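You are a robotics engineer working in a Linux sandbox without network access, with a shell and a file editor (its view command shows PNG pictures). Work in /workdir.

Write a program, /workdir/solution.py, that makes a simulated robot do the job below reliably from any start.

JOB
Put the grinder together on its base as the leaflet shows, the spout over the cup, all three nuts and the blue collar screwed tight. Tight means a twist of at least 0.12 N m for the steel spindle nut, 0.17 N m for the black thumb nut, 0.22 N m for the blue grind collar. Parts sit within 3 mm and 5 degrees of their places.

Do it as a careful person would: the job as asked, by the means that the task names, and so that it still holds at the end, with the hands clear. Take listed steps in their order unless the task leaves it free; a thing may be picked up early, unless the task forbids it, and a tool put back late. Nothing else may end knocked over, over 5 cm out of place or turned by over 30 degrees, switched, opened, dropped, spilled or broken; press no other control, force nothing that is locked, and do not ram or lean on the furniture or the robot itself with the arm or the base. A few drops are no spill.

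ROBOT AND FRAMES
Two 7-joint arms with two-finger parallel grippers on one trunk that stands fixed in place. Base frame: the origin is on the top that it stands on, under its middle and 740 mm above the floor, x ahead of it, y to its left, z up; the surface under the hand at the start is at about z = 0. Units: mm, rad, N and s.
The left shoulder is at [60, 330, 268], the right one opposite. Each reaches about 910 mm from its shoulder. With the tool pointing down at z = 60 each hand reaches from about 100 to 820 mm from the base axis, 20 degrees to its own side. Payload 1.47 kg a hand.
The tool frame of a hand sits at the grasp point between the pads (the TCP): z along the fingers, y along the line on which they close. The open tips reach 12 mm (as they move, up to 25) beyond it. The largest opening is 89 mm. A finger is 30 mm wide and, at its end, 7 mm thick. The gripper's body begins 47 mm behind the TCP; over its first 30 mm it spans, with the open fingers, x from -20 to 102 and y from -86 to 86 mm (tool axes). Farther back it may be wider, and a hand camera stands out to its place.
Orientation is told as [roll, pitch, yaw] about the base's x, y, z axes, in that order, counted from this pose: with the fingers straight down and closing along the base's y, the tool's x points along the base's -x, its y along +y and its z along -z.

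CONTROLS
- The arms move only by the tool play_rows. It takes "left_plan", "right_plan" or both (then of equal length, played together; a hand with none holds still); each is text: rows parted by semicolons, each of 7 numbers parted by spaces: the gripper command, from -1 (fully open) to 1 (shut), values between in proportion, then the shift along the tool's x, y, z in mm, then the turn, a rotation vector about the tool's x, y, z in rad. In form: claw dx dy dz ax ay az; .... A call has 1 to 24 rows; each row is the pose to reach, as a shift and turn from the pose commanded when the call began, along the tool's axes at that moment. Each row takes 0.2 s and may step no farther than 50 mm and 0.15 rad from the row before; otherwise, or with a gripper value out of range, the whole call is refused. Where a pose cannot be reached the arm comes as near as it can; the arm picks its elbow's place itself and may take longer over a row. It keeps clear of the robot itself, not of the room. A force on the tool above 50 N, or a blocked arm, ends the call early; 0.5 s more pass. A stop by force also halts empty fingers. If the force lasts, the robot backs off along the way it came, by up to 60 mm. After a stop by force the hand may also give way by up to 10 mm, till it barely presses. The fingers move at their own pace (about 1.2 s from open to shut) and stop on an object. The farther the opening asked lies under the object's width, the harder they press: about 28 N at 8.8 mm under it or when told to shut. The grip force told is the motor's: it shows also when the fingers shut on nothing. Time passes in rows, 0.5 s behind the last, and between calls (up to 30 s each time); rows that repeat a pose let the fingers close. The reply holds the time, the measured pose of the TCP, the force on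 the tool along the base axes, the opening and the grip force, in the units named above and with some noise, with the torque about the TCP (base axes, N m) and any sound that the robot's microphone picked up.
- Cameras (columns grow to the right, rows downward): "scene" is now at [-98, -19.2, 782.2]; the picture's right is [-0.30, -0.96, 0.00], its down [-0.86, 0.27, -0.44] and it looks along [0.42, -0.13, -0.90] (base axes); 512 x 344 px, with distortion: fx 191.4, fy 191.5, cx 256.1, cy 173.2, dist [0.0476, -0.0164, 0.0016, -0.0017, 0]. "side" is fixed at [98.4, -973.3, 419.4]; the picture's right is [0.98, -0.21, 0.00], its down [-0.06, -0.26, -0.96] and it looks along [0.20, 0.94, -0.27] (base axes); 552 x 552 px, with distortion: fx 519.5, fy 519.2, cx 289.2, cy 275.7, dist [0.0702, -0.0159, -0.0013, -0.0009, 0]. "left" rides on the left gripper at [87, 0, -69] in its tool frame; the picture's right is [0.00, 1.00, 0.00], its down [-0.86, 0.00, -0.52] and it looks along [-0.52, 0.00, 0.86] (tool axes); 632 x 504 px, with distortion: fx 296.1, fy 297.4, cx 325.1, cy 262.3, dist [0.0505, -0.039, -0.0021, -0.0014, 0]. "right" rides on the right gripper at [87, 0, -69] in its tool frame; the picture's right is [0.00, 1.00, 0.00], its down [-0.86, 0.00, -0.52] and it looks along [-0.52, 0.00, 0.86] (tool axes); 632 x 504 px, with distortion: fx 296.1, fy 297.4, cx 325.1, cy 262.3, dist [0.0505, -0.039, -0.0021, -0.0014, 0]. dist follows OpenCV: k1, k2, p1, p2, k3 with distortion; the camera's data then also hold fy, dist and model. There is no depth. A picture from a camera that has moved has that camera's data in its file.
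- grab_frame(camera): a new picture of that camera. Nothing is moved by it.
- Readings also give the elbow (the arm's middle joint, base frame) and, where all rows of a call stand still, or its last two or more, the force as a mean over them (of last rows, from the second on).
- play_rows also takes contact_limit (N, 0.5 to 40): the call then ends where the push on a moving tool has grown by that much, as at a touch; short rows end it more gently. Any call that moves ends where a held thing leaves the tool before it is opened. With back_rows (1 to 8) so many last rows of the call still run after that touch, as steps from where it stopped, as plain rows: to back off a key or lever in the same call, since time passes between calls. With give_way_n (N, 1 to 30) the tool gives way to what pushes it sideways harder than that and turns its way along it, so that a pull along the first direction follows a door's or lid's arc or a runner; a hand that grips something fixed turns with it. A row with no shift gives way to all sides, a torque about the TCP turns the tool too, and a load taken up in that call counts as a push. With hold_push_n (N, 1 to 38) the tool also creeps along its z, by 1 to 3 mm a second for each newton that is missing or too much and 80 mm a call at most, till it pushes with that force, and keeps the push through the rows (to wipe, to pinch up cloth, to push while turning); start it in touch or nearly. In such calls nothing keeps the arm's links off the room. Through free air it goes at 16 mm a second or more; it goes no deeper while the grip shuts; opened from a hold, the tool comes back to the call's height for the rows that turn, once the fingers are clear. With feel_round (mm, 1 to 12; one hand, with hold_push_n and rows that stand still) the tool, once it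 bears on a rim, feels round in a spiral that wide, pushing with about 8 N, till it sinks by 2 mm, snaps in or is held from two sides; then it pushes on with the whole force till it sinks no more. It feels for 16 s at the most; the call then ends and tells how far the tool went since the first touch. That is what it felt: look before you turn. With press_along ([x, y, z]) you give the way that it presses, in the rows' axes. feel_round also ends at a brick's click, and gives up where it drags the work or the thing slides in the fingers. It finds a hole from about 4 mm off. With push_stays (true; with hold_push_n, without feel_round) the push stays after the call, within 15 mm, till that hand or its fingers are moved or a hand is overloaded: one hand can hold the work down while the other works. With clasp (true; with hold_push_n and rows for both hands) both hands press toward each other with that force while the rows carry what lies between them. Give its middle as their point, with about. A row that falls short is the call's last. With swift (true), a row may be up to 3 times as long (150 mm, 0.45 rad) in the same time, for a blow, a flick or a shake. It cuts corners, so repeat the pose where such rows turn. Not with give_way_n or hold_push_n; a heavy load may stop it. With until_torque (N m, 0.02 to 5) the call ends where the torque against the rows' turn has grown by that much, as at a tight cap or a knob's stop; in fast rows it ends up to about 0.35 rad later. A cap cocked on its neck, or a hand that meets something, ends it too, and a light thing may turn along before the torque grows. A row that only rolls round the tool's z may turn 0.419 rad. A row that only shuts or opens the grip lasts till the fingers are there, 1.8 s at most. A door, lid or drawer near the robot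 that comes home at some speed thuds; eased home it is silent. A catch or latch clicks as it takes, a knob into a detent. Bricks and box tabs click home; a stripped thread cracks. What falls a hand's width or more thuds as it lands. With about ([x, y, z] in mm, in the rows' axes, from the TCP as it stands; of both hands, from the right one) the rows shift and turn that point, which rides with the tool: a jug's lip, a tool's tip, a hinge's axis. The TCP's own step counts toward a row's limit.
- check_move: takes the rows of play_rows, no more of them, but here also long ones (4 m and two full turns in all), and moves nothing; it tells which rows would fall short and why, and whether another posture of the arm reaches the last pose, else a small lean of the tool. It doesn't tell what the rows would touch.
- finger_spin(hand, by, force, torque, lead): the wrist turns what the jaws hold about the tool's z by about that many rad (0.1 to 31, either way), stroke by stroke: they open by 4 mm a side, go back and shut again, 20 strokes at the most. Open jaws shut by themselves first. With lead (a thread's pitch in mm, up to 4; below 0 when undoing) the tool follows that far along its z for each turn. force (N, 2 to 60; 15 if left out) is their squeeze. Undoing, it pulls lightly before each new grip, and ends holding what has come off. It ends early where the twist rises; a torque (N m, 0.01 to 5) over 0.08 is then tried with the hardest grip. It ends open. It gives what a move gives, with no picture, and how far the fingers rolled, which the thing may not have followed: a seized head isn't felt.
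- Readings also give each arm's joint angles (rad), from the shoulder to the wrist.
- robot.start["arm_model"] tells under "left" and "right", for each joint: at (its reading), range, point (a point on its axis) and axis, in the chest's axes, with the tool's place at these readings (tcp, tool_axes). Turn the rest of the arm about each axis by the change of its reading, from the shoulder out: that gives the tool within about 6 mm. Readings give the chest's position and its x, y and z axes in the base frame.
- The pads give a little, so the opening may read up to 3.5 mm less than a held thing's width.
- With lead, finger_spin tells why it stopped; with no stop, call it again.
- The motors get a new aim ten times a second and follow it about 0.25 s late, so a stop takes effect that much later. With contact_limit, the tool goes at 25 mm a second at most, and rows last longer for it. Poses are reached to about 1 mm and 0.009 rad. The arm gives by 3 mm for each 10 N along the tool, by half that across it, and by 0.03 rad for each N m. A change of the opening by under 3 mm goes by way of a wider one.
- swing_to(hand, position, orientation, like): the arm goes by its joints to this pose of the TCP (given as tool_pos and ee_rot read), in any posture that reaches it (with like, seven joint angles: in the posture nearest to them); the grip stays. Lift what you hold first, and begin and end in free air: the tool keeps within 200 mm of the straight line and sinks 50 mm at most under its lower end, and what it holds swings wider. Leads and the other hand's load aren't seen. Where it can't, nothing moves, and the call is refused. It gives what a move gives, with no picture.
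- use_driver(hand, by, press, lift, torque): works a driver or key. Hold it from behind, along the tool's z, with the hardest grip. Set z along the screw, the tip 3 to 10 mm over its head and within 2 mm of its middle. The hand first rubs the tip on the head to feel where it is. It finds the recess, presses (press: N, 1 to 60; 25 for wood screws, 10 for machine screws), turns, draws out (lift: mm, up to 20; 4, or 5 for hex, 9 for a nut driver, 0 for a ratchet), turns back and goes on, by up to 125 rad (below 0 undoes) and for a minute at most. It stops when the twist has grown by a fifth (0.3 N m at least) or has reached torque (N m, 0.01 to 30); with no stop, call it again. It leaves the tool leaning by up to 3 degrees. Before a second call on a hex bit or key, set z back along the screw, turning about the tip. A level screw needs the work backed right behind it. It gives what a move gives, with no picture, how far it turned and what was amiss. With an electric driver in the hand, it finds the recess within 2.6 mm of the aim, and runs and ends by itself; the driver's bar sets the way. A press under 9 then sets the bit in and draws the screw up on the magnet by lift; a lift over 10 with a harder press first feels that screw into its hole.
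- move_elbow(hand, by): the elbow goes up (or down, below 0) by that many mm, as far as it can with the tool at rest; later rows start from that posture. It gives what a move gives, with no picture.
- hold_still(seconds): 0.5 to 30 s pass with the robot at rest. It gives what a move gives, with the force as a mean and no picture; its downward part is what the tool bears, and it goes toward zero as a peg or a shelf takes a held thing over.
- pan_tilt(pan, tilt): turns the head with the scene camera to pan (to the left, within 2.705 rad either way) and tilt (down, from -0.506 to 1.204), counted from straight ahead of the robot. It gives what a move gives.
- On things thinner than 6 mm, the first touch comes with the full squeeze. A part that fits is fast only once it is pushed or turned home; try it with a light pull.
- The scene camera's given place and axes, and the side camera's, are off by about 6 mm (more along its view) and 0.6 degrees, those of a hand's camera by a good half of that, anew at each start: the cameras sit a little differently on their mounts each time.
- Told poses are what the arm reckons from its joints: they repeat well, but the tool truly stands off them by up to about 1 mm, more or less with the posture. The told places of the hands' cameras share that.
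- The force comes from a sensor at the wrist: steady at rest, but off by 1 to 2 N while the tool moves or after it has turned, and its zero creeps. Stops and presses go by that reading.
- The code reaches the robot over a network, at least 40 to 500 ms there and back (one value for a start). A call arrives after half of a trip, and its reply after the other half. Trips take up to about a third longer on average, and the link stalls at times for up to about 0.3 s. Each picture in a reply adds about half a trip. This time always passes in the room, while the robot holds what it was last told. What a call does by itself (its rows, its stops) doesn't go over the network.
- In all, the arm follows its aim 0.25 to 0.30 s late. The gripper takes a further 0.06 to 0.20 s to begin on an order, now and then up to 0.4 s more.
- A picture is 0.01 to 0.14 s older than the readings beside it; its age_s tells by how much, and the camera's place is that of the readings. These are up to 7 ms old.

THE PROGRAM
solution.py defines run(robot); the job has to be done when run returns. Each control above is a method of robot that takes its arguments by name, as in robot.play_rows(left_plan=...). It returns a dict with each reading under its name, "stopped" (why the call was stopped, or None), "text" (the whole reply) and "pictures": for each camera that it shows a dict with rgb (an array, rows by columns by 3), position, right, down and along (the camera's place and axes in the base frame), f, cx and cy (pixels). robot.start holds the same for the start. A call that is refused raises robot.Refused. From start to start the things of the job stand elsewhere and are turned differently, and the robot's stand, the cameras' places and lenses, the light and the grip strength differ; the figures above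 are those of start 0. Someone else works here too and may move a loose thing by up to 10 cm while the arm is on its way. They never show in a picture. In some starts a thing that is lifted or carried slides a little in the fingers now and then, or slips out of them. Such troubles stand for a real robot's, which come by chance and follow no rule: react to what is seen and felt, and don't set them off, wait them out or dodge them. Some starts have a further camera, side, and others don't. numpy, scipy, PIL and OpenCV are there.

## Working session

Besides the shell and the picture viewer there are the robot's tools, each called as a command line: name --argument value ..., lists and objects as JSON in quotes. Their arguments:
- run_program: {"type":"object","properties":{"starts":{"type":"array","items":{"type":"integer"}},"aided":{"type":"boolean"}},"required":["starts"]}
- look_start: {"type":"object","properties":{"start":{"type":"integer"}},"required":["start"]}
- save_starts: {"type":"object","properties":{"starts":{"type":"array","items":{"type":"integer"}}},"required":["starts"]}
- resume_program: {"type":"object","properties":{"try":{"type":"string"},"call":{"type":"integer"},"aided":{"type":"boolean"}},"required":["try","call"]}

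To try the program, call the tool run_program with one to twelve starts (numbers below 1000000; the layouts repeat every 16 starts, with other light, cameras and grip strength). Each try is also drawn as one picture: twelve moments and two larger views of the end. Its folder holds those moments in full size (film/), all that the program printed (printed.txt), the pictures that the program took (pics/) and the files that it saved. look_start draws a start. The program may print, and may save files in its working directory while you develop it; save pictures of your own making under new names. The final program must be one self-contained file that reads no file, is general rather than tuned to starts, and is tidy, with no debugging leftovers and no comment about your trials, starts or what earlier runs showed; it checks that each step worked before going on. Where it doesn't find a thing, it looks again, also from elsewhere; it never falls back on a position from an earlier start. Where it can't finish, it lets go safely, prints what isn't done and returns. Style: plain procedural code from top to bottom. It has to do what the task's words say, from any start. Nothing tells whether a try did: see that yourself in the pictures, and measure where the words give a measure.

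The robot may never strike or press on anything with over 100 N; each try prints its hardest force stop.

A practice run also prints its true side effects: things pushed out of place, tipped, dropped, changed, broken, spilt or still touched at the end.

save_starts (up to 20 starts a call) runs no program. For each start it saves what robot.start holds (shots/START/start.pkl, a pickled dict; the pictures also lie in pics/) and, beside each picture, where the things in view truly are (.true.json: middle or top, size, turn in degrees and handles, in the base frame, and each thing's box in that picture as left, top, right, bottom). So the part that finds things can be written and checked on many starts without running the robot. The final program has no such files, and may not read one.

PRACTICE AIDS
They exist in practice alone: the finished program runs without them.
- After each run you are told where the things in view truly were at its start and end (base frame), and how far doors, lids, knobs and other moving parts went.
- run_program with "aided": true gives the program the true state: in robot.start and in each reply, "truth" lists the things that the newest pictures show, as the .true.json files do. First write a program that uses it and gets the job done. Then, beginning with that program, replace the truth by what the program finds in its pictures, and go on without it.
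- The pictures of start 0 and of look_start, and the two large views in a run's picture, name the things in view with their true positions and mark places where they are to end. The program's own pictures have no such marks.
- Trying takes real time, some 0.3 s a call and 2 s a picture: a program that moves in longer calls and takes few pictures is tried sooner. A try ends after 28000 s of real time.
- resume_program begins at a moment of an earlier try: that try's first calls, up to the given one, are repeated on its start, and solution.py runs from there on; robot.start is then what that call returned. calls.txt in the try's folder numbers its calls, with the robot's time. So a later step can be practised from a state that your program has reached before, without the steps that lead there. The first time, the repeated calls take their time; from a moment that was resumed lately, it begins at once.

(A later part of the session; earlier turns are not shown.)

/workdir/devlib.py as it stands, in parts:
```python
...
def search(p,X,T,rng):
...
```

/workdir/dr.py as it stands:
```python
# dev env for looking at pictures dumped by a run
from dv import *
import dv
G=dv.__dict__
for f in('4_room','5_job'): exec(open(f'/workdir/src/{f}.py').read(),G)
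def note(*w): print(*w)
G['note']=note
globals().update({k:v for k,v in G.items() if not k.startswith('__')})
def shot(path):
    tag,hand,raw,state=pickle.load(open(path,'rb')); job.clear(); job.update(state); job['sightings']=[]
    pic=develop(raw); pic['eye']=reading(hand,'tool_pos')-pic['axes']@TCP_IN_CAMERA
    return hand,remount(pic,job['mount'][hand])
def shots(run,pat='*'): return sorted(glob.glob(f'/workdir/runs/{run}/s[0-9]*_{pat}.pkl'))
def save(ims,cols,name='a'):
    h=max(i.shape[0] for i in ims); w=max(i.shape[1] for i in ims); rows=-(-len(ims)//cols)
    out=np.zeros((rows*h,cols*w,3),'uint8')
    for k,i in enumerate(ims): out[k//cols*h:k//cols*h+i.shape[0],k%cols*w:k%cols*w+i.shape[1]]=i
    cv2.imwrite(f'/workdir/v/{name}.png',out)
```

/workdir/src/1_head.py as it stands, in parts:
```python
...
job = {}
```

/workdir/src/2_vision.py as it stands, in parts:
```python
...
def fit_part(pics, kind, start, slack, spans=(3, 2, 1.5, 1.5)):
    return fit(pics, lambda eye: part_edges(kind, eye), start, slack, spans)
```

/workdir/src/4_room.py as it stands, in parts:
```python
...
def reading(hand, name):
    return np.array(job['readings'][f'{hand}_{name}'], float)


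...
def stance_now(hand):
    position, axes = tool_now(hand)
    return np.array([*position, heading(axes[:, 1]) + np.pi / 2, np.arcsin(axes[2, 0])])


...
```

View /workdir/runs/014_start0/film.png

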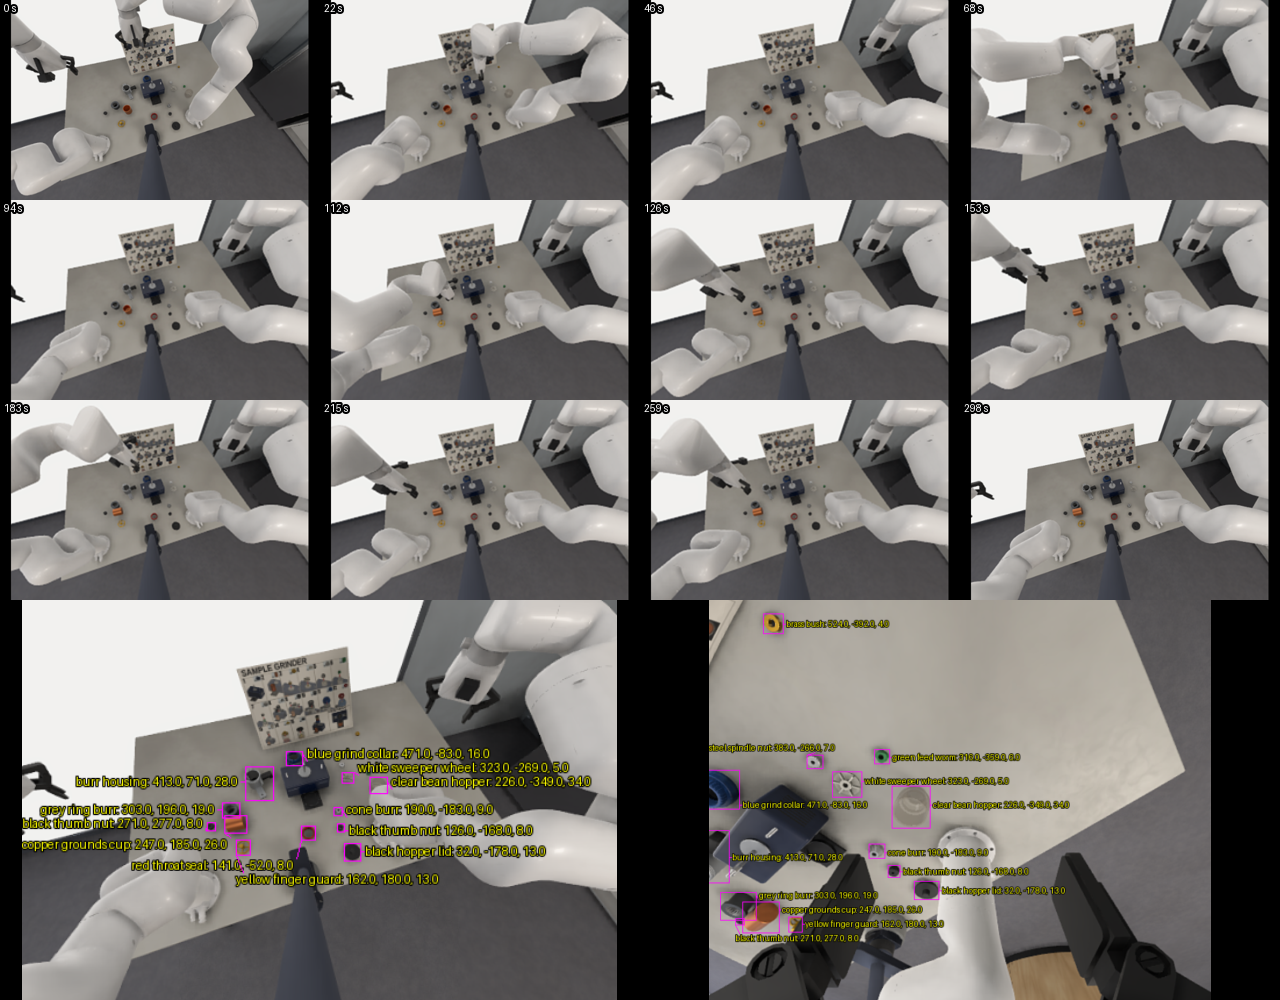

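```bash
cd /workdir && cat > rp.py <<'E'
import sys,re
run,t0,t1=sys.argv[1],float(sys.argv[2]),float(sys.argv[3]); W=int(sys.argv[4]) if len(sys.argv)>4 else 200
for blk in open(f'/workdir/runs/{run}/replies.txt').read().split('\n>>> ')[1:]:
    m=re.search(r'clock: ([\d.]+)',blk)
    if m: t=float(m.group(1))
    if t0<=t<=t1:
        L=blk.strip().split('\n'); h='left' if 'left' in L[0] else 'right'; o='right' if h=='left' else 'left'
        print('>>>',L[0][:W]); print('    ',' | '.join(l.replace(h+'_','') for l in L[1:] if not l.startswith((o,'chest','head')) and 'allow' not in l)[:900])
E
python3 rp.py 014_start0 106 113 900; echo; python3 rp.py 014_start5 264 270 500; echo; python3 rp.py 014_start6 250 260 200
```

```text
>>> play_rows {'left_plan': '-0.5315 0.0864 -0.0363 5.1154 -0.0000 0.0003 -0.0002; -0.5315 0.1727 -0.0726 10.2307 -0.0000 0.0007 -0.0004; -0.5315 0.2591 -0.1089 15.3461 -0.0000 0.0010 -0.0005; -0.5315 0.3454 -0.1452 20.4615 -0.0000 0.0013 -0.0007; -0.5315 0.4318 -0.1815 25.5769 -0.0000 0.0017 -0.0009; -0.5315 0.5182 -0.2178 30.6922 -0.0000 0.0020 -0.0011; -0.5315 0.5182 -0.2178 30.6922 -0.0000 0.0020 -0.0011', 'contact_limit': 4}
     clock: 107.8 | tool_pos: [239.6, 116.0, 59.7] | ee_rot: [0.0, -0.002, 2.672] | force: [0.2, -0.1, 0.0] | torque: [0.02, 0.03, -0.01] | finger_gap: 68.0 | gripper_force: 0.0 | joint angles: [-0.007, -0.487, 1.028, 2.871, 0.705, 0.667, -0.096] | elbow: [-53.1, 283.8, 540.1]
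>>> grab_frame {'camera': 'left'}
     taken
>>> play_rows {'left_plan': '1.0000 0.0000 0.0000 0.0000 0.0000 0.0000 0.0000; 1.0000 0.0000 0.0000 0.0000 0.0000 0.0000 0.0000'}
     clock: 109.7 | tool_pos: [239.6, 116.0, 59.8] | ee_rot: [0.0, -0.002, 2.672] | force: [-0.3, -0.2, 0.1] | mean force: [-0.02, -0.09, 0.12] | torque: [0.02, -0.01, 0.0] | finger_gap: 52.0 | gripper_force: 27.7 | joint angles: [-0.007, -0.487, 1.026, 2.871, 0.705, 0.667, -0.096] | elbow: [-53.1, 283.8, 540.1]
>>> grab_frame {'camera': 'left'}
     taken
>>> play_rows {'left_plan': '1.0000 -0.0820 -0.0000 -40.9999 0.0000 -0.0000 0.0000; 1.0000 -0.1640 0.0000 -81.9999 0.0000 -0.0000 0.0000; 1.0000 11.1484 5.0977 -82.0225 0.0002 0.0001 0.1213; 1.0000 22.4521 10.2152 -82.0452 0.0005 0.0002 0.2427; 1.0000 33.7472 15.3523 -82.0678 0.0007 0.0003 0.3640; 1.0000 45.0336 20.5091 -82.0904 0.0009 0.0004 0.4854; 1.0000 56.3112 25.6856 -82.1130 0.0011 0.0004 0.6067; 1.0000 67.5800 30.8817 -82.1356 0.0013 0.0005 0.7280; 1.0000 78.8401 36.0975 -82.1582 0.0014 0.0006 0.8494; 1.0000 90.0700 41.3329 -92.8807 0.0016 0.0007 0.9707; 1.0000 101.3124 46.5879 -92.9032 0.0017 0.0007 1.0921; 1.0000 112.5459 51.8626 -92.9257 0.0019 0.0008 1.2134; 1.0000 123.7320 57.1568 -112.2482 0.0020 0.0008 1.3348'}
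     clock: 112.1 | tool_pos: [269.2, 79.3, 141.8] | ee_rot: [0.0, -0.002, 2.222] | force: [-0.2, 0.0, 0.1] | torque: [-0.01, -0.03, -0.01] | finger_gap: 0.0 | gripper_force: 17.7 | joint angles: [0.045, -0.525, 0.824, 2.648, 0.478, 0.929, -0.422] | elbow: [-58.2, 297.1, 538.9] | stopped in row 8 (left hand): the held thing left the tool; the commanded pose is now the measured one

>>> play_rows {'right_plan': '0.1667 -30.6228 -7.7927 13.7661 0.0016 0.0007 -0.0827; 0.1667 -60.7580 -12.0848 27.5367 0.0013 0.0014 -0.1655; 0.1667 -90.0384 -13.0243 41.3097 0.0010 0.0021 -0.2482; 0.1667 -118.1189 -10.7961 55.0831 0.0007 0.0028 -0.3310; 0.1667 -144.6807 -5.6186 68.8548 0.0005 0.0035 -0.4137; 0.1667 -169.4337 2.2590 82.6229 0.0004 0.0042 -0.4964; 0.1667 -192.1202 12.5603 96.3854 0.0003 0.0048 -0.5792; 0.1667 -212.5166 24.9855 110.1408 0.0003 0.0055 -0.6619; 0.1667 -212.5166 24.9855 1
     clock: 265.2 | tool_pos: [81.1, -126.5, 106.7] | ee_rot: [0.0, 0.002, -2.473] | force: [0.3, 0.7, 0.6] | torque: [-0.12, 0.05, 0.0] | finger_gap: 37.4 | gripper_force: 0.1 | joint angles: [1.295, -0.899, 0.232, 3.087, 0.222, 0.949, 0.642] | elbow: [-4.9, -517.0, 491.0]
>>> grab_frame {'camera': 'right'}
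     taken
>>> play_rows {'right_plan': '0.1667 13.2017 14.5081 0.5231 -0.0000 -0.0010 0.0010; 0.1667 24.9391 30.1958 0.5616 -0.0000 -0.0020 0.0021; 0.1667 24.8799 30.1958 30.1659 -0.0000 -0.0020 0.0021; 0.1667 24.8206 30.1958 59.7702 -0.0000 -0.0020 0.0021; 0.1667 24.8206 30.1958 59.7702 -0.0000 -0.0020 0.0021'}
     clock: 267.5 | tool_pos: [119.4, -134.5, 46.4] | ee_rot: [0.0, 0.0, -2.475] | force: [-0.2, 0.7, 0.6] | torque: [-0.11, -0.01, 0.01] | finger_gap: 37.4 | gripper_force: 0.0 | joint angles: [1.066, -0.618, 0.36, 3.161, 0.37, 0.599, 0.387] | elbow: [-19.1, -434.1, 534.9]
>>> play_rows {'right_plan': '0.1667 -0.0386 0.0443 4.7301 0.0000 0.0000 0.0000; 0.1667 -0.0771 0.0885 9.4602 0.0000 0.0000 0.0000; 0.1667 -0.1157 0.1328 14.1903 0.0000 0.0000 0.0001; 0.1667 -0.1543 0.1770 18.9205 0.0000 0.0000 0.0001; 0.1667 -0.1543 0.1770 18.9205 0.0000 0.0000 0.0001', 'contact_limit': 4}
     clock: 268.5 | tool_pos: [119.2, -134.3, 41.8] | ee_rot: [0.0, 0.002, -2.473] | force: [0.2, -0.2, -0.1] | torque: [0.02, 0.02, -0.01] | finger_gap: 37.4 | gripper_force: 0.0 | joint angles: [1.042, -0.586, 0.407, 3.161, 0.419, 0.569, 0.36] | elbow: [-19.9, -425.1, 539.0] | right hand out of reach, approached as far as the arm can: row 2 (row 2: the arm would meet the robot's body; short by 4.0 mm and 0.0 rad)
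>>> play_rows {'right_plan': '0.1667 -0.0501 0.1525 4.7734 -0.0000 -0.0007 0.0007; 0.1667 -0.1002 0.3051 9.5468 -0.0000 -0.0013 0.0014; 0.1667 -0.1503 0.4576 14.3202 -0.0000 -0.0020 0.0021; 0.1667 -0.1503 0.4576 14.3202 -0.0000 -0.0020 0.0021', 'contact_limit': 4}
     clock: 269.3 | tool_pos: [119.2, -134.4, 41.8] | ee_rot: [0.0, 0.002, -2.473] | force: [0.1, 0.0, -0.1] | torque: [0.01, 0.01, 0.0] | finger_gap: 37.4 | gripper_force: 0.0 | joint angles: [1.042, -0.588, 0.407, 3.161, 0.419, 0.569, 0.36] | elbow: [-19.9, -425.1, 539.0] | right hand out of reach, approached as far as the arm can: row 1 (row 1: the arm would meet the robot's body; short by 5.0 mm and 0.0 rad)
>>> grab_frame {'camera': 'right'}
     taken

>>> play_rows {'right_plan': '-0.3964 14.3811 29.5209 3.0902 -0.0021 -0.0003 0.0378; -0.3964 25.2504 59.5849 6.1653 -0.0023 -0.0005 0.0757; -0.3964 32.6457 89.7944 9.2262 -0.0024 -0.0008 0.1135; -0.3964 3
     clock: 251.7 | tool_pos: [239.0, -426.7, 175.3] | ee_rot: [0.0, -0.002, 2.639] | force: [0.0, 0.1, 0.0] | torque: [-0.01, -0.01, -0.01] | finger_gap: 61.6 | gripper_force: 0.0 | joint angles: [-0.182, -1.045, -0.291, 2.925, -0.265, 1.255, 0.257] | elbow: [-167.2, -304.1, 459.1]
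>>> grab_frame {'camera': 'right'}
     taken
>>> play_rows {'right_plan': '-0.3964 -10.5271 -0.5440 32.5537 0.0020 -0.0370 0.0987; -0.3964 -21.0554 -1.0199 65.1075 0.0077 -0.0738 0.1973; -0.3964 -31.6382 -1.4275 70.9427 0.0170 -0.1102 0.2958; -0.396
     clock: 254.8 | tool_pos: [202.8, -405.8, 45.7] | ee_rot: [0.004, -0.148, 2.246] | force: [0.0, 0.1, 0.3] | torque: [-0.02, -0.01, -0.02] | finger_gap: 61.6 | gripper_force: 0.0 | joint angles: [-0.073, -0.817, -0.764, 3.159, -0.641, 0.909, 0.749] | elbow: [-129.9, -352.0, 496.0]
>>> play_rows {'right_plan': '-0.3964 0.4655 -0.1678 4.6138 0.0040 -0.0005 0.0000; -0.3964 0.9311 -0.3356 9.2276 0.0041 -0.0010 0.0006; -0.3964 1.3966 -0.5035 13.8413 0.0042 -0.0015 0.0012; -0.3964 1.8621
     clock: 256.4 | tool_pos: [203.2, -405.0, 26.8] | ee_rot: [-0.003, -0.15, 2.247] | force: [0.1, 0.0, 0.0] | torque: [0.02, 0.02, 0.0] | finger_gap: 61.6 | gripper_force: 0.0 | joint angles: [0.017, -0.723, -0.939, 3.159, -0.785, 0.808, 0.81] | elbow: [-110.1, -374.9, 508.0]
>>> grab_frame {'camera': 'right'}
     taken
>>> play_rows {'right_plan': '1.0000 0.0000 0.0000 0.0000 0.0000 0.0000 0.0000; 1.0000 0.0000 0.0000 0.0000 0.0000 0.0000 0.0000'}
     clock: 258.4 | tool_pos: [203.8, -405.6, 28.8] | ee_rot: [0.002, -0.143, 2.243] | force: [0.6, 1.8, 6.4] | mean force: [0.05, 0.99, 4.79] | torque: [-0.04, 0.1, -0.02] | finger_gap: 40.5 | gripper_force: 27.4 | joint angles: [0.014, -0.737, -0.923, 3.159, -0.782, 0.82, 0.822] | elbow: [-113.1, -374.1, 506.1]
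```

```bash
cd /workdir && python3 rp.py 014_start3 375 495 130;  python3 rp.py 014_start2 440 475 130
```

```text
>>> finger_spin {'hand': 'left', 'by': 31.0, 'force': 20, 'torque': 0.16799999999999998, 'lead': 1}
     clock: 379.0 | tool_pos: [349.4, 199.3, 164.7] | ee_rot: [0.007, 0.012, -0.89] | force: [-0.1, 0.5, 0.1] | mean force: [-0.26, 0.75, 0.54] | torque: [-0.04, -0.06, -0.05] | finger_gap: 31.7 | gripper_force: 0.0 | joint angles: [1.445, -0.747, -0.941, 2.611, -0.66, 1.14, -3.054] | elbow: [79.8, 509.9, 504.1] | fingers rolled: 19.722 | strokes: 7
>>> finger_spin {'hand': 'left', 'by': 26.86644249097369, 'force': 20, 'torque': 0.16799999999999998, 'lead': 1}
     clock: 440.2 | tool_pos: [349.1, 199.5, 163.8] | ee_rot: [0.016, 0.002, -0.887] | force: [-0.4, 0.6, 0.1] | mean force: [-0.24, 0.76, 0.16] | torque: [-0.06, -0.12, -0.04] | finger_gap: 31.7 | gripper_force: 0.1 | joint angles: [1.419, -0.742, -0.922, 2.625, -0.658, 1.119, -3.056] | elbow: [75.0, 509.3, 506.0] | fingers rolled: 15.708 | strokes: 6
>>> finger_spin {'hand': 'left', 'by': 11.15844249097369, 'force': 20, 'torque': 0.16799999999999998, 'lead': 1}
     clock: 464.4 | tool_pos: [349.4, 199.2, 163.1] | ee_rot: [0.0, -0.021, 0.981] | force: [-0.2, 0.2, 0.1] | mean force: [-0.21, 0.06, 0.02] | torque: [-0.02, -0.06, -0.01] | finger_gap: 31.7 | gripper_force: 0.0 | joint angles: [0.915, -0.496, -0.466, 2.658, -0.291, 0.951, -1.491] | elbow: [19.0, 422.0, 547.8] | fingers rolled: 1.868 | strokes: 3 | stopped: the twist at the wrist rose to the torque asked for
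>>> play_rows {'left_plan': '0.3018 0.0000 0.0000 0.0000 0.0000 0.0000 -0.3500; 0.3018 0.0000 0.0000 0.0000 0.0000 0.0000 -0.7000'}
     clock: 465.6 | tool_pos: [349.7, 198.9, 163.3] | ee_rot: [-0.012, -0.016, 1.684] | force: [-0.2, -0.3, 0.1] | torque: [0.03, -0.05, 0.0] | finger_gap: 31.7 | gripper_force: 0.1 | joint angles: [0.771, -0.466, -0.326, 2.658, -0.204, 0.937, -0.859] | elbow: [9.0, 403.1, 551.9]
>>> play_rows {'left_plan': '1.0000 0.0000 0.0000 0.0000 0.0000 0.0000 0.0000; 1.0000 0.0000 0.0000 0.0000 0.0000 0.0000 0.0000'}
     clock: 467.3 | tool_pos: [349.5, 199.5, 163.0] | ee_rot: [-0.012, -0.018, 1.682] | force: [-1.9, -0.2, 0.3] | mean force: [-1.18, -0.14, 0.37] | torque: [-0.02, 0.01, 0.0] | finger_gap: 20.8 | gripper_force: 27.9 | joint angles: [0.77, -0.466, -0.326, 2.66, -0.206, 0.937, -0.859] | elbow: [9.0, 403.1, 551.9]
>>> play_rows {'left_plan': '1.0000 0.0000 0.0000 0.0000 0.0000 0.0000 0.0300; 1.0000 0.0000 0.0000 0.0000 0.0000 0.0000 0.0600; 1.000
     clock: 470.1 | tool_pos: [349.5, 199.6, 163.0] | ee_rot: [-0.009, -0.016, 1.48] | force: [0.0, 0.1, 0.0] | torque: [0.03, -0.01, -0.1] | finger_gap: 20.3 | gripper_force: 27.5 | joint angles: [0.805, -0.475, -0.361, 2.662, -0.225, 0.939, -1.049] | elbow: [10.9, 408.0, 551.0] | stopped in row 8 (left hand): the torque grew by the amount asked; the commanded pose is now the measured one
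>>> hold_still {'seconds': 0.5}
     clock: 471.3 | tool_pos: [260.2, -497.2, 331.7] | ee_rot: [0.009, 0.005, 2.447] | force: [-0.3, 0.0, 0.5] | mean force: [-0.26, 0.13, 0.33] | torque: [0.0, -0.04, 0.0] | finger_gap: 88.9 | gripper_force: 0.1 | joint angles: [-0.768, -0.756, 0.052, 2.374, 0.026, 1.518, -0.037] | elbow: [-55.0, -214.9, 517.0]
>>> play_rows {'left_plan': '0.3018 0.0000 0.0000 0.0000 0.0000 0.0000 0.0000; 0.3018 0.0000 0.0000 0.0000 0.0000 0.0000 0.0000'}
     clock: 472.6 | tool_pos: [349.5, 199.6, 162.9] | ee_rot: [-0.009, -0.016, 1.489] | force: [0.2, -0.1, 0.0] | mean force: [0.17, 0.0, 0.04] | torque: [0.02, 0.02, 0.0] | finger_gap: 30.4 | gripper_force: 0.0 | joint angles: [0.803, -0.473, -0.36, 2.662, -0.223, 0.937, -1.04] | elbow: [11.0, 407.1, 551.2]
>>> finger_spin {'hand': 'left', 'by': 9.290442490973689, 'force': 20, 'torque': 0.16799999999999998, 'lead': 1}
     clock: 485.0 | tool_pos: [349.6, 199.5, 162.7] | ee_rot: [-0.007, -0.015, 1.436] | force: [0.2, 0.0, -0.1] | mean force: [0.16, -0.15, -0.03] | torque: [0.0, 0.03, 0.0] | finger_gap: 31.7 | gripper_force: 0.1 | joint angles: [0.805, -0.473, -0.363, 2.66, -0.223, 0.937, -1.093] | elbow: [11.2, 408.1, 551.1] | fingers rolled: 0.017 | strokes: 2 | stopped: the twist at the wrist rose to the torque asked for
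>>> play_rows {'left_plan': '0.3018 0.0000 0.0000 0.0000 0.0000 0.0000 -0.3500; 0.3018 0.0000 0.0000 0.0000 0.0000 0.0000 -0.7000'}
     clock: 486.1 | tool_pos: [349.2, 199.2, 162.6] | ee_rot: [-0.017, -0.009, 2.138] | force: [0.4, 0.1, -0.1] | torque: [-0.01, 0.06, 0.01] | finger_gap: 31.7 | gripper_force: 0.0 | joint angles: [0.665, -0.454, -0.223, 2.663, -0.147, 0.927, -0.454] | elbow: [1.9, 390.1, 554.0]
>>> play_rows {'left_plan': '1.0000 0.0000 0.0000 0.0000 0.0000 0.0000 0.0000; 1.0000 0.0000 0.0000 0.0000 0.0000 0.0000 0.0000'}
     clock: 487.7 | tool_pos: [349.4, 199.6, 162.6] | ee_rot: [-0.016, -0.009, 2.135] | force: [0.1, 0.0, 0.2] | mean force: [0.21, 0.08, 0.08] | torque: [-0.01, 0.04, 0.0] | finger_gap: 20.8 | gripper_force: 27.9 | joint angles: [0.665, -0.456, -0.227, 2.663, -0.147, 0.927, -0.457] | elbow: [1.9, 390.1, 554.0]
>>> play_rows {'left_plan': '1.0000 0.0000 0.0000 0.0000 0.0000 0.0000 0.0300; 1.0000 0.0000 0.0000 0.0000 0.0000 0.0000 0.0600; 1.000
     clock: 490.2 | tool_pos: [349.3, 199.4, 162.7] | ee_rot: [-0.014, -0.009, 1.984] | force: [0.1, 0.2, 0.0] | torque: [0.03, -0.04, -0.16] | finger_gap: 20.3 | gripper_force: 27.9 | joint angles: [0.689, -0.459, -0.253, 2.665, -0.159, 0.927, -0.6] | elbow: [3.1, 393.9, 553.1] | stopped in row 6 (left hand): the torque grew by the amount asked; the commanded pose is now the measured one
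>>> hold_still {'seconds': 0.5}
     clock: 491.4 | tool_pos: [260.2, -497.2, 331.7] | ee_rot: [0.009, 0.005, 2.447] | force: [-0.4, 0.0, 0.5] | mean force: [-0.5, 0.0, 0.36] | torque: [-0.01, -0.06, 0.0] | finger_gap: 88.9 | gripper_force: 0.0 | joint angles: [-0.768, -0.756, 0.052, 2.374, 0.026, 1.518, -0.037] | elbow: [-55.0, -214.9, 517.0]
>>> play_rows {'left_plan': '0.3018 0.0000 0.0000 0.0000 0.0000 0.0000 0.0000; 0.3018 0.0000 0.0000 0.0000 0.0000 0.0000 0.0000'}
     clock: 492.8 | tool_pos: [349.3, 199.5, 162.6] | ee_rot: [-0.014, -0.009, 1.992] | force: [0.0, -0.1, -0.1] | mean force: [-0.05, -0.06, 0.05] | torque: [0.01, -0.01, 0.0] | finger_gap: 30.4 | gripper_force: 0.0 | joint angles: [0.688, -0.459, -0.251, 2.665, -0.157, 0.927, -0.593] | elbow: [3.1, 393.9, 553.1]
>>> finger_spin {'hand': 'right', 'by': 18.417436486078564, 'force': 20, 'torque': 0.16799999999999998, 'lead': 1}
     clock: 447.0 | tool_pos: [389.0, 177.2, 161.9] | ee_rot: [0.01, -0.002, -2.839] | force: [-0.3, 0.2, 0.1] | mean force: [-0.29, 0.41, 0.12] | torque: [-0.03, -0.06, 0.0] | finger_gap: 31.6 | gripper_force: 0.0 | joint angles: [0.796, 0.531, 0.26, 1.525, -0.154, 1.112, 0.787] | elbow: [185.0, -182.8, 494.9] | fingers rolled: 4.939 | strokes: 4 | stopped: the twist at the wrist rose to the torque asked for
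>>> play_rows {'right_plan': '0.3018 0.0000 0.0000 0.0000 0.0000 0.0000 -0.3500; 0.3018 0.0000 0.0000 0.0000 0.0000 0.0000 -0.7000'}
     clock: 448.0 | tool_pos: [389.1, 177.3, 162.2] | ee_rot: [0.009, -0.007, -2.14] | force: [0.3, 0.5, -0.2] | torque: [-0.06, 0.04, 0.0] | finger_gap: 31.6 | gripper_force: 0.0 | joint angles: [0.705, 0.546, 0.377, 1.524, -0.223, 1.121, 0.129] | elbow: [195.0, -190.0, 492.9]
>>> play_rows {'right_plan': '1.0000 0.0000 0.0000 0.0000 0.0000 0.0000 0.0000; 1.0000 0.0000 0.0000 0.0000 0.0000 0.0000 0.0000'}
     clock: 449.6 | tool_pos: [388.8, 177.5, 162.2] | ee_rot: [0.007, -0.007, -2.142] | force: [-0.2, 0.5, -0.6] | mean force: [0.11, 0.35, -0.48] | torque: [0.02, 0.05, 0.0] | finger_gap: 20.7 | gripper_force: 28.1 | joint angles: [0.707, 0.546, 0.377, 1.524, -0.222, 1.121, 0.131] | elbow: [195.0, -189.1, 493.1]
>>> play_rows {'right_plan': '1.0000 0.0000 0.0000 0.0000 0.0000 0.0000 0.0300; 1.0000 0.0000 0.0000 0.0000 0.0000 0.0000 0.0600; 1.00
     clock: 452.6 | tool_pos: [388.8, 177.4, 162.1] | ee_rot: [0.011, -0.007, -2.347] | force: [-0.2, 0.2, 0.8] | torque: [-0.03, -0.02, -0.07] | finger_gap: 20.3 | gripper_force: 27.7 | joint angles: [0.735, 0.541, 0.34, 1.524, -0.202, 1.121, 0.325] | elbow: [191.9, -187.0, 494.1] | stopped in row 8 (right hand): the torque grew by the amount asked; the commanded pose is now the measured one
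>>> hold_still {'seconds': 0.5}
     clock: 453.6 | tool_pos: [388.8, 177.4, 162.1] | ee_rot: [0.009, -0.007, -2.346] | force: [0.1, 0.0, 0.9] | mean force: [-0.1, -0.02, 0.93] | torque: [-0.01, 0.01, 0.0] | finger_gap: 20.3 | gripper_force: 28.0 | joint angles: [0.733, 0.541, 0.342, 1.524, -0.201, 1.119, 0.321] | elbow: [192.0, -187.9, 494.1]
>>> play_rows {'right_plan': '0.3018 0.0000 0.0000 0.0000 0.0000 0.0000 0.0000; 0.3018 0.0000 0.0000 0.0000 0.0000 0.0000 0.0000'}
     clock: 455.0 | tool_pos: [388.8, 177.4, 162.0] | ee_rot: [0.009, -0.007, -2.346] | force: [-0.1, 0.3, 0.7] | mean force: [-0.06, 0.33, 0.77] | torque: [-0.04, -0.02, 0.01] | finger_gap: 30.4 | gripper_force: 0.1 | joint angles: [0.733, 0.541, 0.342, 1.524, -0.201, 1.119, 0.323] | elbow: [192.0, -187.9, 494.1]
>>> finger_spin {'hand': 'right', 'by': 13.478436486078564, 'force': 20, 'torque': 0.16799999999999998, 'lead': 1}
     clock: 466.7 | tool_pos: [389.0, 177.4, 161.8] | ee_rot: [0.007, -0.007, -2.37] | force: [-0.2, 0.6, 0.6] | mean force: [-0.38, 0.48, 0.53] | torque: [-0.08, -0.04, 0.01] | finger_gap: 31.6 | gripper_force: 0.1 | joint angles: [0.735, 0.541, 0.337, 1.524, -0.197, 1.117, 0.344] | elbow: [191.8, -187.0, 493.9] | fingers rolled: 0.017 | strokes: 2 | stopped: the twist at the wrist rose to the torque asked for
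>>> play_rows {'right_plan': '0.3018 0.0000 0.0000 0.0000 0.0000 0.0000 -0.3500; 0.3018 0.0000 0.0000 0.0000 0.0000 0.0000 -0.7000'}
     clock: 467.7 | tool_pos: [389.1, 177.5, 162.0] | ee_rot: [0.004, -0.011, -1.667] | force: [0.7, 0.0, -0.5] | torque: [0.01, 0.1, 0.0] | finger_gap: 31.6 | gripper_force: 0.0 | joint angles: [0.648, 0.562, 0.456, 1.52, -0.271, 1.129, -0.314] | elbow: [202.1, -194.0, 491.0]
>>> play_rows {'right_plan': '1.0000 0.0000 0.0000 0.0000 0.0000 0.0000 0.0000; 1.0000 0.0000 0.0000 0.0000 0.0000 0.0000 0.0000'}
     clock: 469.3 | tool_pos: [388.6, 177.6, 162.0] | ee_rot: [0.002, -0.011, -1.669] | force: [-1.1, 0.0, -0.4] | mean force: [-0.27, -0.16, -0.4] | torque: [0.0, 0.15, -0.01] | finger_gap: 20.7 | gripper_force: 27.5 | joint angles: [0.648, 0.562, 0.456, 1.52, -0.269, 1.131, -0.314] | elbow: [202.1, -192.9, 490.9]
>>> play_rows {'right_plan': '1.0000 0.0000 0.0000 0.0000 0.0000 0.0000 0.0300; 1.0000 0.0000 0.0000 0.0000 0.0000 0.0000 0.0600; 1.00
     clock: 471.5 | tool_pos: [388.7, 177.5, 162.0] | ee_rot: [0.0, -0.011, -1.814] | force: [-0.5, 0.3, 0.3] | torque: [-0.04, -0.04, -0.05] | finger_gap: 20.3 | gripper_force: 28.4 | joint angles: [0.665, 0.559, 0.431, 1.52, -0.251, 1.129, -0.18] | elbow: [199.9, -192.1, 491.0] | stopped in row 6 (right hand): the torque grew by the amount asked; the commanded pose is now the measured one
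>>> hold_still {'seconds': 0.5}
     clock: 472.5 | tool_pos: [388.7, 177.5, 162.0] | ee_rot: [0.0, -0.011, -1.814] | force: [-0.5, 0.2, 0.4] | mean force: [-0.51, 0.33, 0.35] | torque: [-0.02, -0.05, -0.05] | finger_gap: 20.3 | gripper_force: 27.9 | joint angles: [0.665, 0.559, 0.431, 1.518, -0.251, 1.129, -0.182] | elbow: [199.9, -192.1, 491.0]
>>> play_rows {'right_plan': '0.3018 0.0000 0.0000 0.0000 0.0000 0.0000 0.0000; 0.3018 0.0000 0.0000 0.0000 0.0000 0.0000 0.0000'}
     clock: 473.7 | tool_pos: [388.7, 177.5, 161.9] | ee_rot: [0.0, -0.011, -1.814] | force: [-0.4, 0.3, 0.4] | mean force: [-0.29, 0.31, 0.38] | torque: [-0.04, -0.05, 0.0] | finger_gap: 30.4 | gripper_force: 0.0 | joint angles: [0.665, 0.559, 0.431, 1.518, -0.251, 1.129, -0.182] | elbow: [199.9, -192.1, 491.0]
```

```bash
cd /workdir && cat > t1.py <<'E'
from dr import *
ims=[]
for p in shots('014_start6','*_sweeper')[:3]+shots('014_start3','*_sweeper')[:3]+shots('014_start1','*_sweeper')[:3]:
    hand,pic=shot(p); ims.append(cv2.resize(pic['image'][170:420,180:470,::-1],None,fx=1.45,fy=1.45,interpolation=cv2.INTER_CUBIC)); print(p[-30:],reading(hand,'finger_gap'),stance_now(hand))
save(ims,3)
E
python3 t1.py; grep -h "shut" runs/014_start*/printed.txt
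```

```text
_start6/s049_close_sweeper.pkl 61.6 [ 239.  -426.7  175.3   -0.5   -0. ]
14_start6/s050_low_sweeper.pkl 61.6 [ 203.2  -405.     26.8    -0.9    -0.15]
_start6/s051_close_sweeper.pkl 61.9 [ 240.   -428.3   173.1    -0.5    -0.01]
_start3/s035_close_sweeper.pkl 61.6 [ 242.2  -234.6   101.5     0.22   -0.  ]
14_start3/s036_low_sweeper.pkl 61.6 [ 259.1  -242.9    25.      0.21   -0.  ]
4_start3/s037_shut_sweeper.pkl 44.7 [ 259.2  -242.9    25.2     0.21   -0.  ]
_start1/s033_close_sweeper.pkl 61.6 [ 235.5  -221.6   187.7     0.56    0.  ]
14_start1/s034_low_sweeper.pkl 61.6 [ 188.   -249.5    27.      0.35   -0.15]
4_start1/s035_shut_sweeper.pkl 45.5 [ 188.1  -249.4    27.2     0.35   -0.15]
[110]   shut 52.0 [-0.36 -0.   59.8 ] shift [-0.04  0.22  0.  ] 0.0 0.73
[119]   shut 51.5 [-0.26  0.   60.7 ] shift [ 0.21 -0.03  0.  ] 0.0 0.74
[159]   shut 19.5 [-0.81 -0.   26.7 ] shift [-0.53 -0.18  0.  ] 0.0 0.58
[192]   shut 45.5 [ 8.61 -0.   26.22] shift [-0.18 -0.17  0.03] 0.0 0.6
[214]   shut 43.7 [-0.61  0.   26.8 ] shift [ 0.47 -0.24 -0.  ] 0.0 0.67
[253]   shut 32.0 [-0.62 -0.   27.  ] shift [-0.43 -0.21 -0.  ] 0.0 0.53
[283]   shut 20.8 [ 9.2   0.   28.14] shift [ 0.12 -0.22 -0.04] 0.0 0.49
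[303]   shut 20.8 [ 0.63 -0.   27.4 ] shift [-0.41 -0.25  0.  ] 0.0 0.47
[333]   shut 20.8 [ 9.02  0.   28.93] shift [-0.57 -0.17  0.17] 0.0 0.63
[356]   shut 20.3 [-0.06 -0.   29.5 ] shift [-0.35 -0.35 -0.  ] 0.0 0.57
[93]   shut 51.1 [-0.49  0.   59.8 ] shift [-0.58 -0.13  0.  ] 0.0 0.79
[120]   shut 19.5 [ 0.11 -0.   27.3 ] shift [-0.43  0.18 -0.  ] 0.0 0.51
[142]   shut 19.5 [-0.11  0.   27.5 ] shift [-1.02 -0.08 -0.  ] 0.0 0.5
[158]   shut 19.5 [ 0.13 -0.   26.9 ] shift [-1.17 -0.13 -0.  ] 0.0 0.51
[175]   shut 19.5 [-0.14 -0.   27.5 ] shift [-0.91 -0.34  0.  ] 0.0 0.5
[200]   shut 44.5 [-0.13 -0.   25.4 ] shift [-1.14 -0.3  -0.  ] 0.0 0.6
[231]   shut 31.6 [ 0.32 -0.   26.5 ] shift [-0.15  0.27 -0.  ] 0.0 0.46
[260]   shut 20.7 [ 0.57 -0.   26.9 ] shift [-0.04  0.03 -0.  ] 0.0 0.5
[282]   shut 20.3 [ 0.58  0.   29.6 ] shift [-0.26  0.28 -0.  ] 0.0 0.59
[109]   shut 51.5 [-0.11  0.   61.3 ] shift [-0.95 -0.18 -0.  ] 0.0 0.67
[143]   shut 20.0 [10.31 -0.   29.44] shift [-1.18  0.12  0.56] 0.0 0.61
[169]   shut 20.0 [-0.03 -0.   26.8 ] shift [-0.65 -0.05  0.  ] 0.0 0.52
[200]   shut 44.7 [-0.39 -0.   25.2 ] shift [ 0.36 -0.06  0.  ] 0.0 0.63
[240]   shut 32.0 [ 0.54 -0.   26.8 ] shift [-0.77  0.03  0.  ] 0.0 0.51
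[269]   shut 20.8 [-0.47 -0.   27.7 ] shift [ 0.09 -0.   -0.  ] 0.0 0.53
[306]   shut 20.8 [ 0.37 -0.   29.  ] shift [-0.48  0.08  0.  ] 0.0 0.61
[528]   shut 58.8 [ 0.09 -0.   55.3 ] shift [-1.16  0.17  0.  ] 0.8 0.43
[555]   shut 23.9 [-0.1 -0.  32.9] shift [0.1  0.24 0.  ] 0.0 0.66
[104]   shut 51.5 [ 0.35  0.   60.7 ] shift [-0.04  0.31  0.  ] 0.0 0.75
[141]   shut 19.5 [-0.31 -0.   27.  ] shift [ 0.48 -0.15  0.  ] 0.0 0.47
[168]   shut 19.5 [ 0.13 -0.   27.2 ] shift [ 0.1 -0.1  0. ] 0.0 0.52
[204]   shut 45.6 [10.24 -0.   26.77] shift [-0.79 -0.13  0.25] 0.0 0.63
[222]   shut 45.6 [-0.44 -0.   25.6 ] shift [-0.09 -0.18 -0.  ] 0.0 0.61
[248]   shut 32.0 [-0.44  0.   26.5 ] shift [-0.   -0.04 -0.  ] 0.0 0.54
[125]   shut 52.1 [-0.15 -0.   60.4 ] shift [-0.05 -0.04 -0.  ] 0.0 0.69
[161]   shut 19.6 [ 9.65  0.   27.89] shift [-0.2  -0.45  0.03] 0.0 0.54
[178]   shut 19.6 [ 0.21 -0.   26.6 ] shift [-1.29 -0.32 -0.  ] 0.0 0.49
[199]   shut 19.2 [ 0.22 -0.   27.5 ] shift [-0.56 -0.34  0.  ] 0.0 0.52
[221]   shut 19.6 [ 0.19  0.   26.9 ] shift [-0.6  -0.29  0.  ] 0.0 0.52
```

View /workdir/v/a.png

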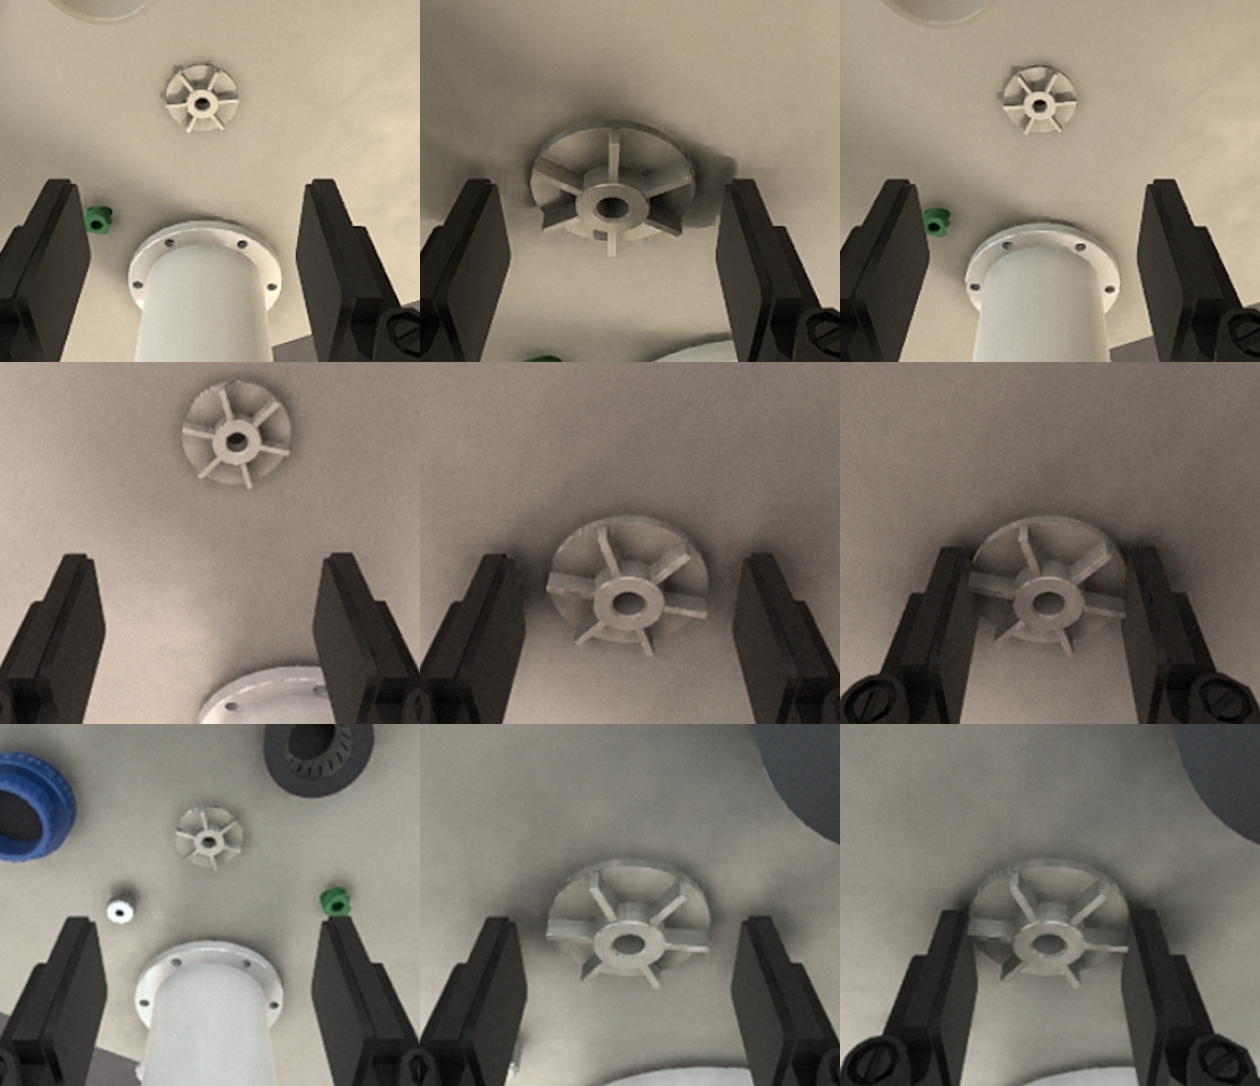

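```bash
cd /workdir && for s in 1 2 6; do echo == $s; grep -v "stop play_rows" runs/014_start$s/printed.txt | cut -c1-150 | sed -n '/STEP bush/,/STEP sweeper/p'; done
```

```text
== 1
[139] STEP bush
[148]   grip bush right r 320 roll -1.6 tilt 0.0 room 13
[151]   close [(0.6, 'bush', [-0.1, -2.1]), (0.18, 'hopper', [-3.5, 1.0])]
[156]   low [-0.91 -0.35 26.5 ] dz -0.5 shift [ 0.68 -0.51 -0.  ] 0.54
[159]   shut 19.5 [-0.81 -0.   26.7 ] shift [-0.53 -0.18  0.  ] 0.0 0.58
[163]   base [0.7  0.1  0.12] 0.85
[163]   slid [-0.03  0.03 -0.06] 0.59 of 0.58 19.5
[165]   slid [ 0.05  0.08 -0.18] 0.61 of 0.58 19.5
[167]   above [-0.24 -0.17] 0.2034790837278069
[169]   insert 0 [-0.18  0.06 45.28] [-0.8 -0.6  0.5]
[169]   slid [-0.33 -0.    0.79] 0.57 of 0.58 19.5
[171]   insert 1 [-0.31  0.25 44.32] [-0.2 -0.1  0.1]
[171]   slid [-0.32 -0.06  0.58] 0.57 of 0.58 19.5
[176]   insert 2 [ 0.    0.   -0.89] [0.  0.2 0.9]
[180]   base [-0.09 -0.17 -0.02] 0.91
[180]   placed [ 0.07 -0.31] 0.64
[180] STEP sweeper
== 2
[111] STEP bush
[111]   check [113.26 141.77  26.99  -1.5    0.  ] left hand would fall short: row 14, 15, 16, 17, 18 (row 14: joint 2, 7 at its end (1 is at the shou
[111]   check [113.26 141.77  26.99  -2.1    0.  ] left hand would fall short: row 14, 15, 16, 17, 18, 19, 20, 21 (row 14: the arm would meet the robo
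[111]   check [113.26 141.77  26.99   0.7    0.  ] left hand would fall short: row 16 (row 16: the arm would meet the robot's body; short by 6.0 mm an
[111]   grip bush left r 196 roll 2.6 tilt 0.0 room 25
[114]   close [(0.55, 'bush', [1.3, -0.8]), (0.2, 'hopper', [2.4, -6.9])]
[119]   low [ 0.2  -0.62 27.3 ] dz 0.3 shift [-0.42 -0.53  0.  ] 0.59
[120]   shut 19.5 [ 0.11 -0.   27.3 ] shift [-0.43  0.18 -0.  ] 0.0 0.51
[125]   base [ 0.81 -0.7  -0.11] 0.78
[125]   slid [ 0.08 -0.28  6.74] 0.59 of 0.51 19.5
[125]   SLID
[130]   set down [372.58 335.71  -1.14   0.     0.    -1.29] 19.5
[135]   straighten [ 1.4  -1.36 -1.54  2.68 -1.45  1.4   0.95] [-0.02 -0.45  0.    2.69  0.01  0.9  -0.  ]
[135]   grip bush left r 313 roll -0.4 tilt 0.0 room 23
[137]   close [(0.57, 'bush', [-0.4, -0.6]), (0.18, 'hopper', [-3.5, -4.7])]
[140]   low [-0.05  0.64 27.3 ] dz 0.3 shift [-0.54 -0.24 -0.  ] 0.52
[142]   shut 19.5 [-0.11  0.   27.5 ] shift [-1.02 -0.08 -0.  ] 0.0 0.5
[145]   base [-0.01  0.07  0.06] 0.91
[145]   slid [ 0.06 -0.11  7.46] 0.59 of 0.5 19.5
[145]   SLID
[149]   set down [371.58 336.24  -1.16   0.     0.     0.4 ] 19.5
[151]   grip bush left r 312 roll -0.4 tilt 0.0 room 23
[153]   close [(0.55, 'bush', [-0.0, -0.7]), (0.18, 'hopper', [-2.9, -7.2])]
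[157]   low [ 0.04 -0.16 27.  ] dz 0.0 shift [-1.11 -0.73 -0.  ] 0.53
[158]   shut 19.5 [ 0.13 -0.   26.9 ] shift [-1.17 -0.13 -0.  ] 0.0 0.51
[161]   base [-0.13 -0.23  0.01] 0.9
[161]   slid [ 0.11 -0.05  7.41] 0.59 of 0.51 19.5
[161]   SLID
[166]   set down [371.7  334.89  -0.91   0.     0.     0.4 ] 19.5
[167]   grip bush left r 312 roll -0.4 tilt 0.0 room 22
[169]   close [(0.57, 'bush', [-0.6, 0.2]), (0.2, 'hopper', [-4.2, -5.9])]
[173]   low [ 0.1  -0.43 27.3 ] dz 0.3 shift [-0.67 -0.48  0.  ] 0.51
[175]   shut 19.5 [-0.14 -0.   27.5 ] shift [-0.91 -0.34  0.  ] 0.0 0.5
[177]   base [ 0.2   0.05 -0.04] 0.93
[177]   slid [-0.13  0.13  3.37] 0.58 of 0.5 19.5
[179]   slid [-0.08  0.01  3.31] 0.58 of 0.5 19.5
[182]   above [-0.15 -0.35] -0.19698450712065138
[185]   insert 0 [ 0.58  0.39 -1.41] [-0.3  0.   1. ]
[188]   base [-0.19  0.14 -0.05] 0.91
[188]   placed [-0.21  0.71] 0.68
[188] STEP sweeper
== 6
[143] STEP bush
[151]   grip bush right r 160 roll 0.0 tilt -0.15 room 28
[153]   close [(0.7, 'bush', [-1.0, 0.7])]
[159]   low [ 9.65  0.   27.89] dz 0.0 shift [-0.22  0.05  0.03] 0.53
[161]   shut 19.6 [ 9.65  0.   27.89] shift [-0.2  -0.45  0.03] 0.0 0.54
[165]   set down [ 397.07 -325.84   -0.12    0.      0.     -0.02] 19.6
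[171]   straighten [ 1.61 -1.07 -1.63  2.51 -1.18  1.23  0.84] [-0.04 -0.25  0.06  2.49  0.02  1.06 -0.01]
[171]   grip bush right r 337 roll 0.0 tilt 0.0 room 19
[173]   close [(0.53, 'bush', [0.1, -0.3])]
[177]   low [ 0.21 -0.07 26.5 ] dz -0.5 shift [-0.58 -0.82  0.  ] 0.47
[178]   shut 19.6 [ 0.21 -0.   26.6 ] shift [-1.29 -0.32 -0.  ] 0.0 0.49
[182]   base [-0.25 -0.39 -0.03] 0.62
[182]   slid [ 0.02 -0.06  7.91] 0.53 of 0.49 19.6
[182]   SLID
[187]   set down [173.53 -50.47  -0.81   0.     0.     1.18] 19.6
[191]   straighten [ 0.64 -0.13  0.58  2.84  0.18  0.41 -0.13] [ 1.15 -0.5   0.03  2.72  0.02  0.91 -0.02]
[191]   grip bush right r 302 roll -0.6 tilt 0.0 room 21
[193]   close [(0.49, 'bush', [0.3, 0.5])]
[197]   low [ 0.22 -0.13 27.5 ] dz 0.5 shift [-0.44 -0.46  0.  ] 0.56
[199]   shut 19.2 [ 0.22 -0.   27.5 ] shift [-0.56 -0.34  0.  ] 0.0 0.52
[201]   travel miss right [ 291.41 -100.6   215.     -0.01    0.  ] [-35.41  21.3  -60.4    0.19  -0.  ] [ 0.82 -0.43  0.08  2.68  0.06  0.89  0.68]
[201]   LOST on the way [256.11 -78.97 127.1    0.     0.    -0.41]
[202]   grip bush right r 319 roll 1.0 tilt 0.0 room -11
[206]   close []
[210]   grip bush right r 348 roll -0.6 tilt 0.0 room 20
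[215]   close [(0.52, 'bush', [-1.0, 0.0]), (0.17, 'hopper', [4.7, -1.4])]
[219]   low [ 0.05  0.34 26.9 ] dz -0.1 shift [-0.35 -0.66 -0.  ] 0.55
[221]   shut 19.6 [ 0.19  0.   26.9 ] shift [-0.6  -0.29  0.  ] 0.0 0.52
[223]   base [-0.61  0.1  -0.06] 0.61
[223]   slid [-0.03 -0.01 -0.09] 0.61 of 0.52 19.6
[225]   slid [-0.03 -0.04 -0.06] 0.51 of 0.52 19.6
[228]   above [-0.4  -0.33] -0.06295730190631951
[229]   insert 0 [ 0.16 -0.1  58.26] [1.2 0.2 0.3]
[229]   slid [ 0.05 -0.25  7.9 ] 0.51 of 0.52 19.6
[231]   insert 1 [ 1.04  0.08 38.7 ] [ 2.8  0.8 -0.4]
[231]   slid [ 0.04 -0.23  7.28] 0.53 of 0.52 19.6
[245]   insert 2 [ 0.    0.   -8.48] [-0.9  0.3  0.9]
[248]   base [ 0.14  0.03 -0.01] 0.65
[248]   placed [ 2.29 -0.62] 0.71
[248] STEP sweeper
```

```bash
cd /workdir && cat > t1.py <<'E'
from dr import *
ims=[]
for run in('014_start2','014_start6'):
  for p in [p for p in shots(run,'*_bush') if any(k in p for k in('shut','over','above','caught'))][-10:]:
    hand,pic=shot(p); x,y=(325,345)
    im=cv2.resize(pic['image'][y-55:y+45,x-50:x+50,::-1],None,fx=2.5,fy=2.5,interpolation=cv2.INTER_CUBIC)
    cv2.putText(im,p[-22:-4],(2,11),0,.4,(0,255,255)); ims.append(im)
    L=job['load']
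    if L:
        g=dict(pic,**L['camera'])
        R=[fit_part([g],'bush',L['seen']-(0,0,s,0,0,0),[.3,.3,2,0,0,0],(4,3,2,1.5)) for s in(0,3,6)]
        print(p[-22:],[(round(-r[0][2],1),round(r[1],2)) for r in R])
save(ims,5)
E
python3 t1.py
```

```text
rt2/s028_over_bush.pkl [(np.float64(0.2), np.float64(0.51)), (np.float64(2.9), np.float64(0.35)), (np.float64(6.7), np.float64(0.59))]
rt2/s032_over_bush.pkl [(np.float64(0.8), np.float64(0.51)), (np.float64(1.0), np.float64(0.51)), (np.float64(7.5), np.float64(0.59))]
rt2/s036_over_bush.pkl [(np.float64(0.7), np.float64(0.51)), (np.float64(0.9), np.float64(0.51)), (np.float64(7.4), np.float64(0.59))]
rt2/s040_over_bush.pkl [(np.float64(1.7), np.float64(0.57)), (np.float64(2.9), np.float64(0.5)), (np.float64(3.4), np.float64(0.58))]
t2/s041_above_bush.pkl [(np.float64(1.7), np.float64(0.53)), (np.float64(3.2), np.float64(0.57)), (np.float64(3.3), np.float64(0.58))]
rt6/s035_over_bush.pkl [(np.float64(1.1), np.float64(0.51)), (np.float64(1.2), np.float64(0.52)), (np.float64(7.9), np.float64(0.53))]
rt6/s044_over_bush.pkl [(np.float64(-0.1), np.float64(0.61)), (np.float64(1.2), np.float64(0.53)), (np.float64(8.0), np.float64(0.53))]
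t6/s045_above_bush.pkl [(np.float64(-0.1), np.float64(0.51)), (np.float64(1.2), np.float64(0.51)), (np.float64(8.1), np.float64(0.45))]
6/s046_caught_bush.pkl [(np.float64(1.0), np.float64(0.49)), (np.float64(1.1), np.float64(0.5)), (np.float64(7.9), np.float64(0.51))]
6/s047_caught_bush.pkl [(np.float64(-0.3), np.float64(0.53)), (np.float64(0.9), np.float64(0.37)), (np.float64(7.3), np.float64(0.53))]
```

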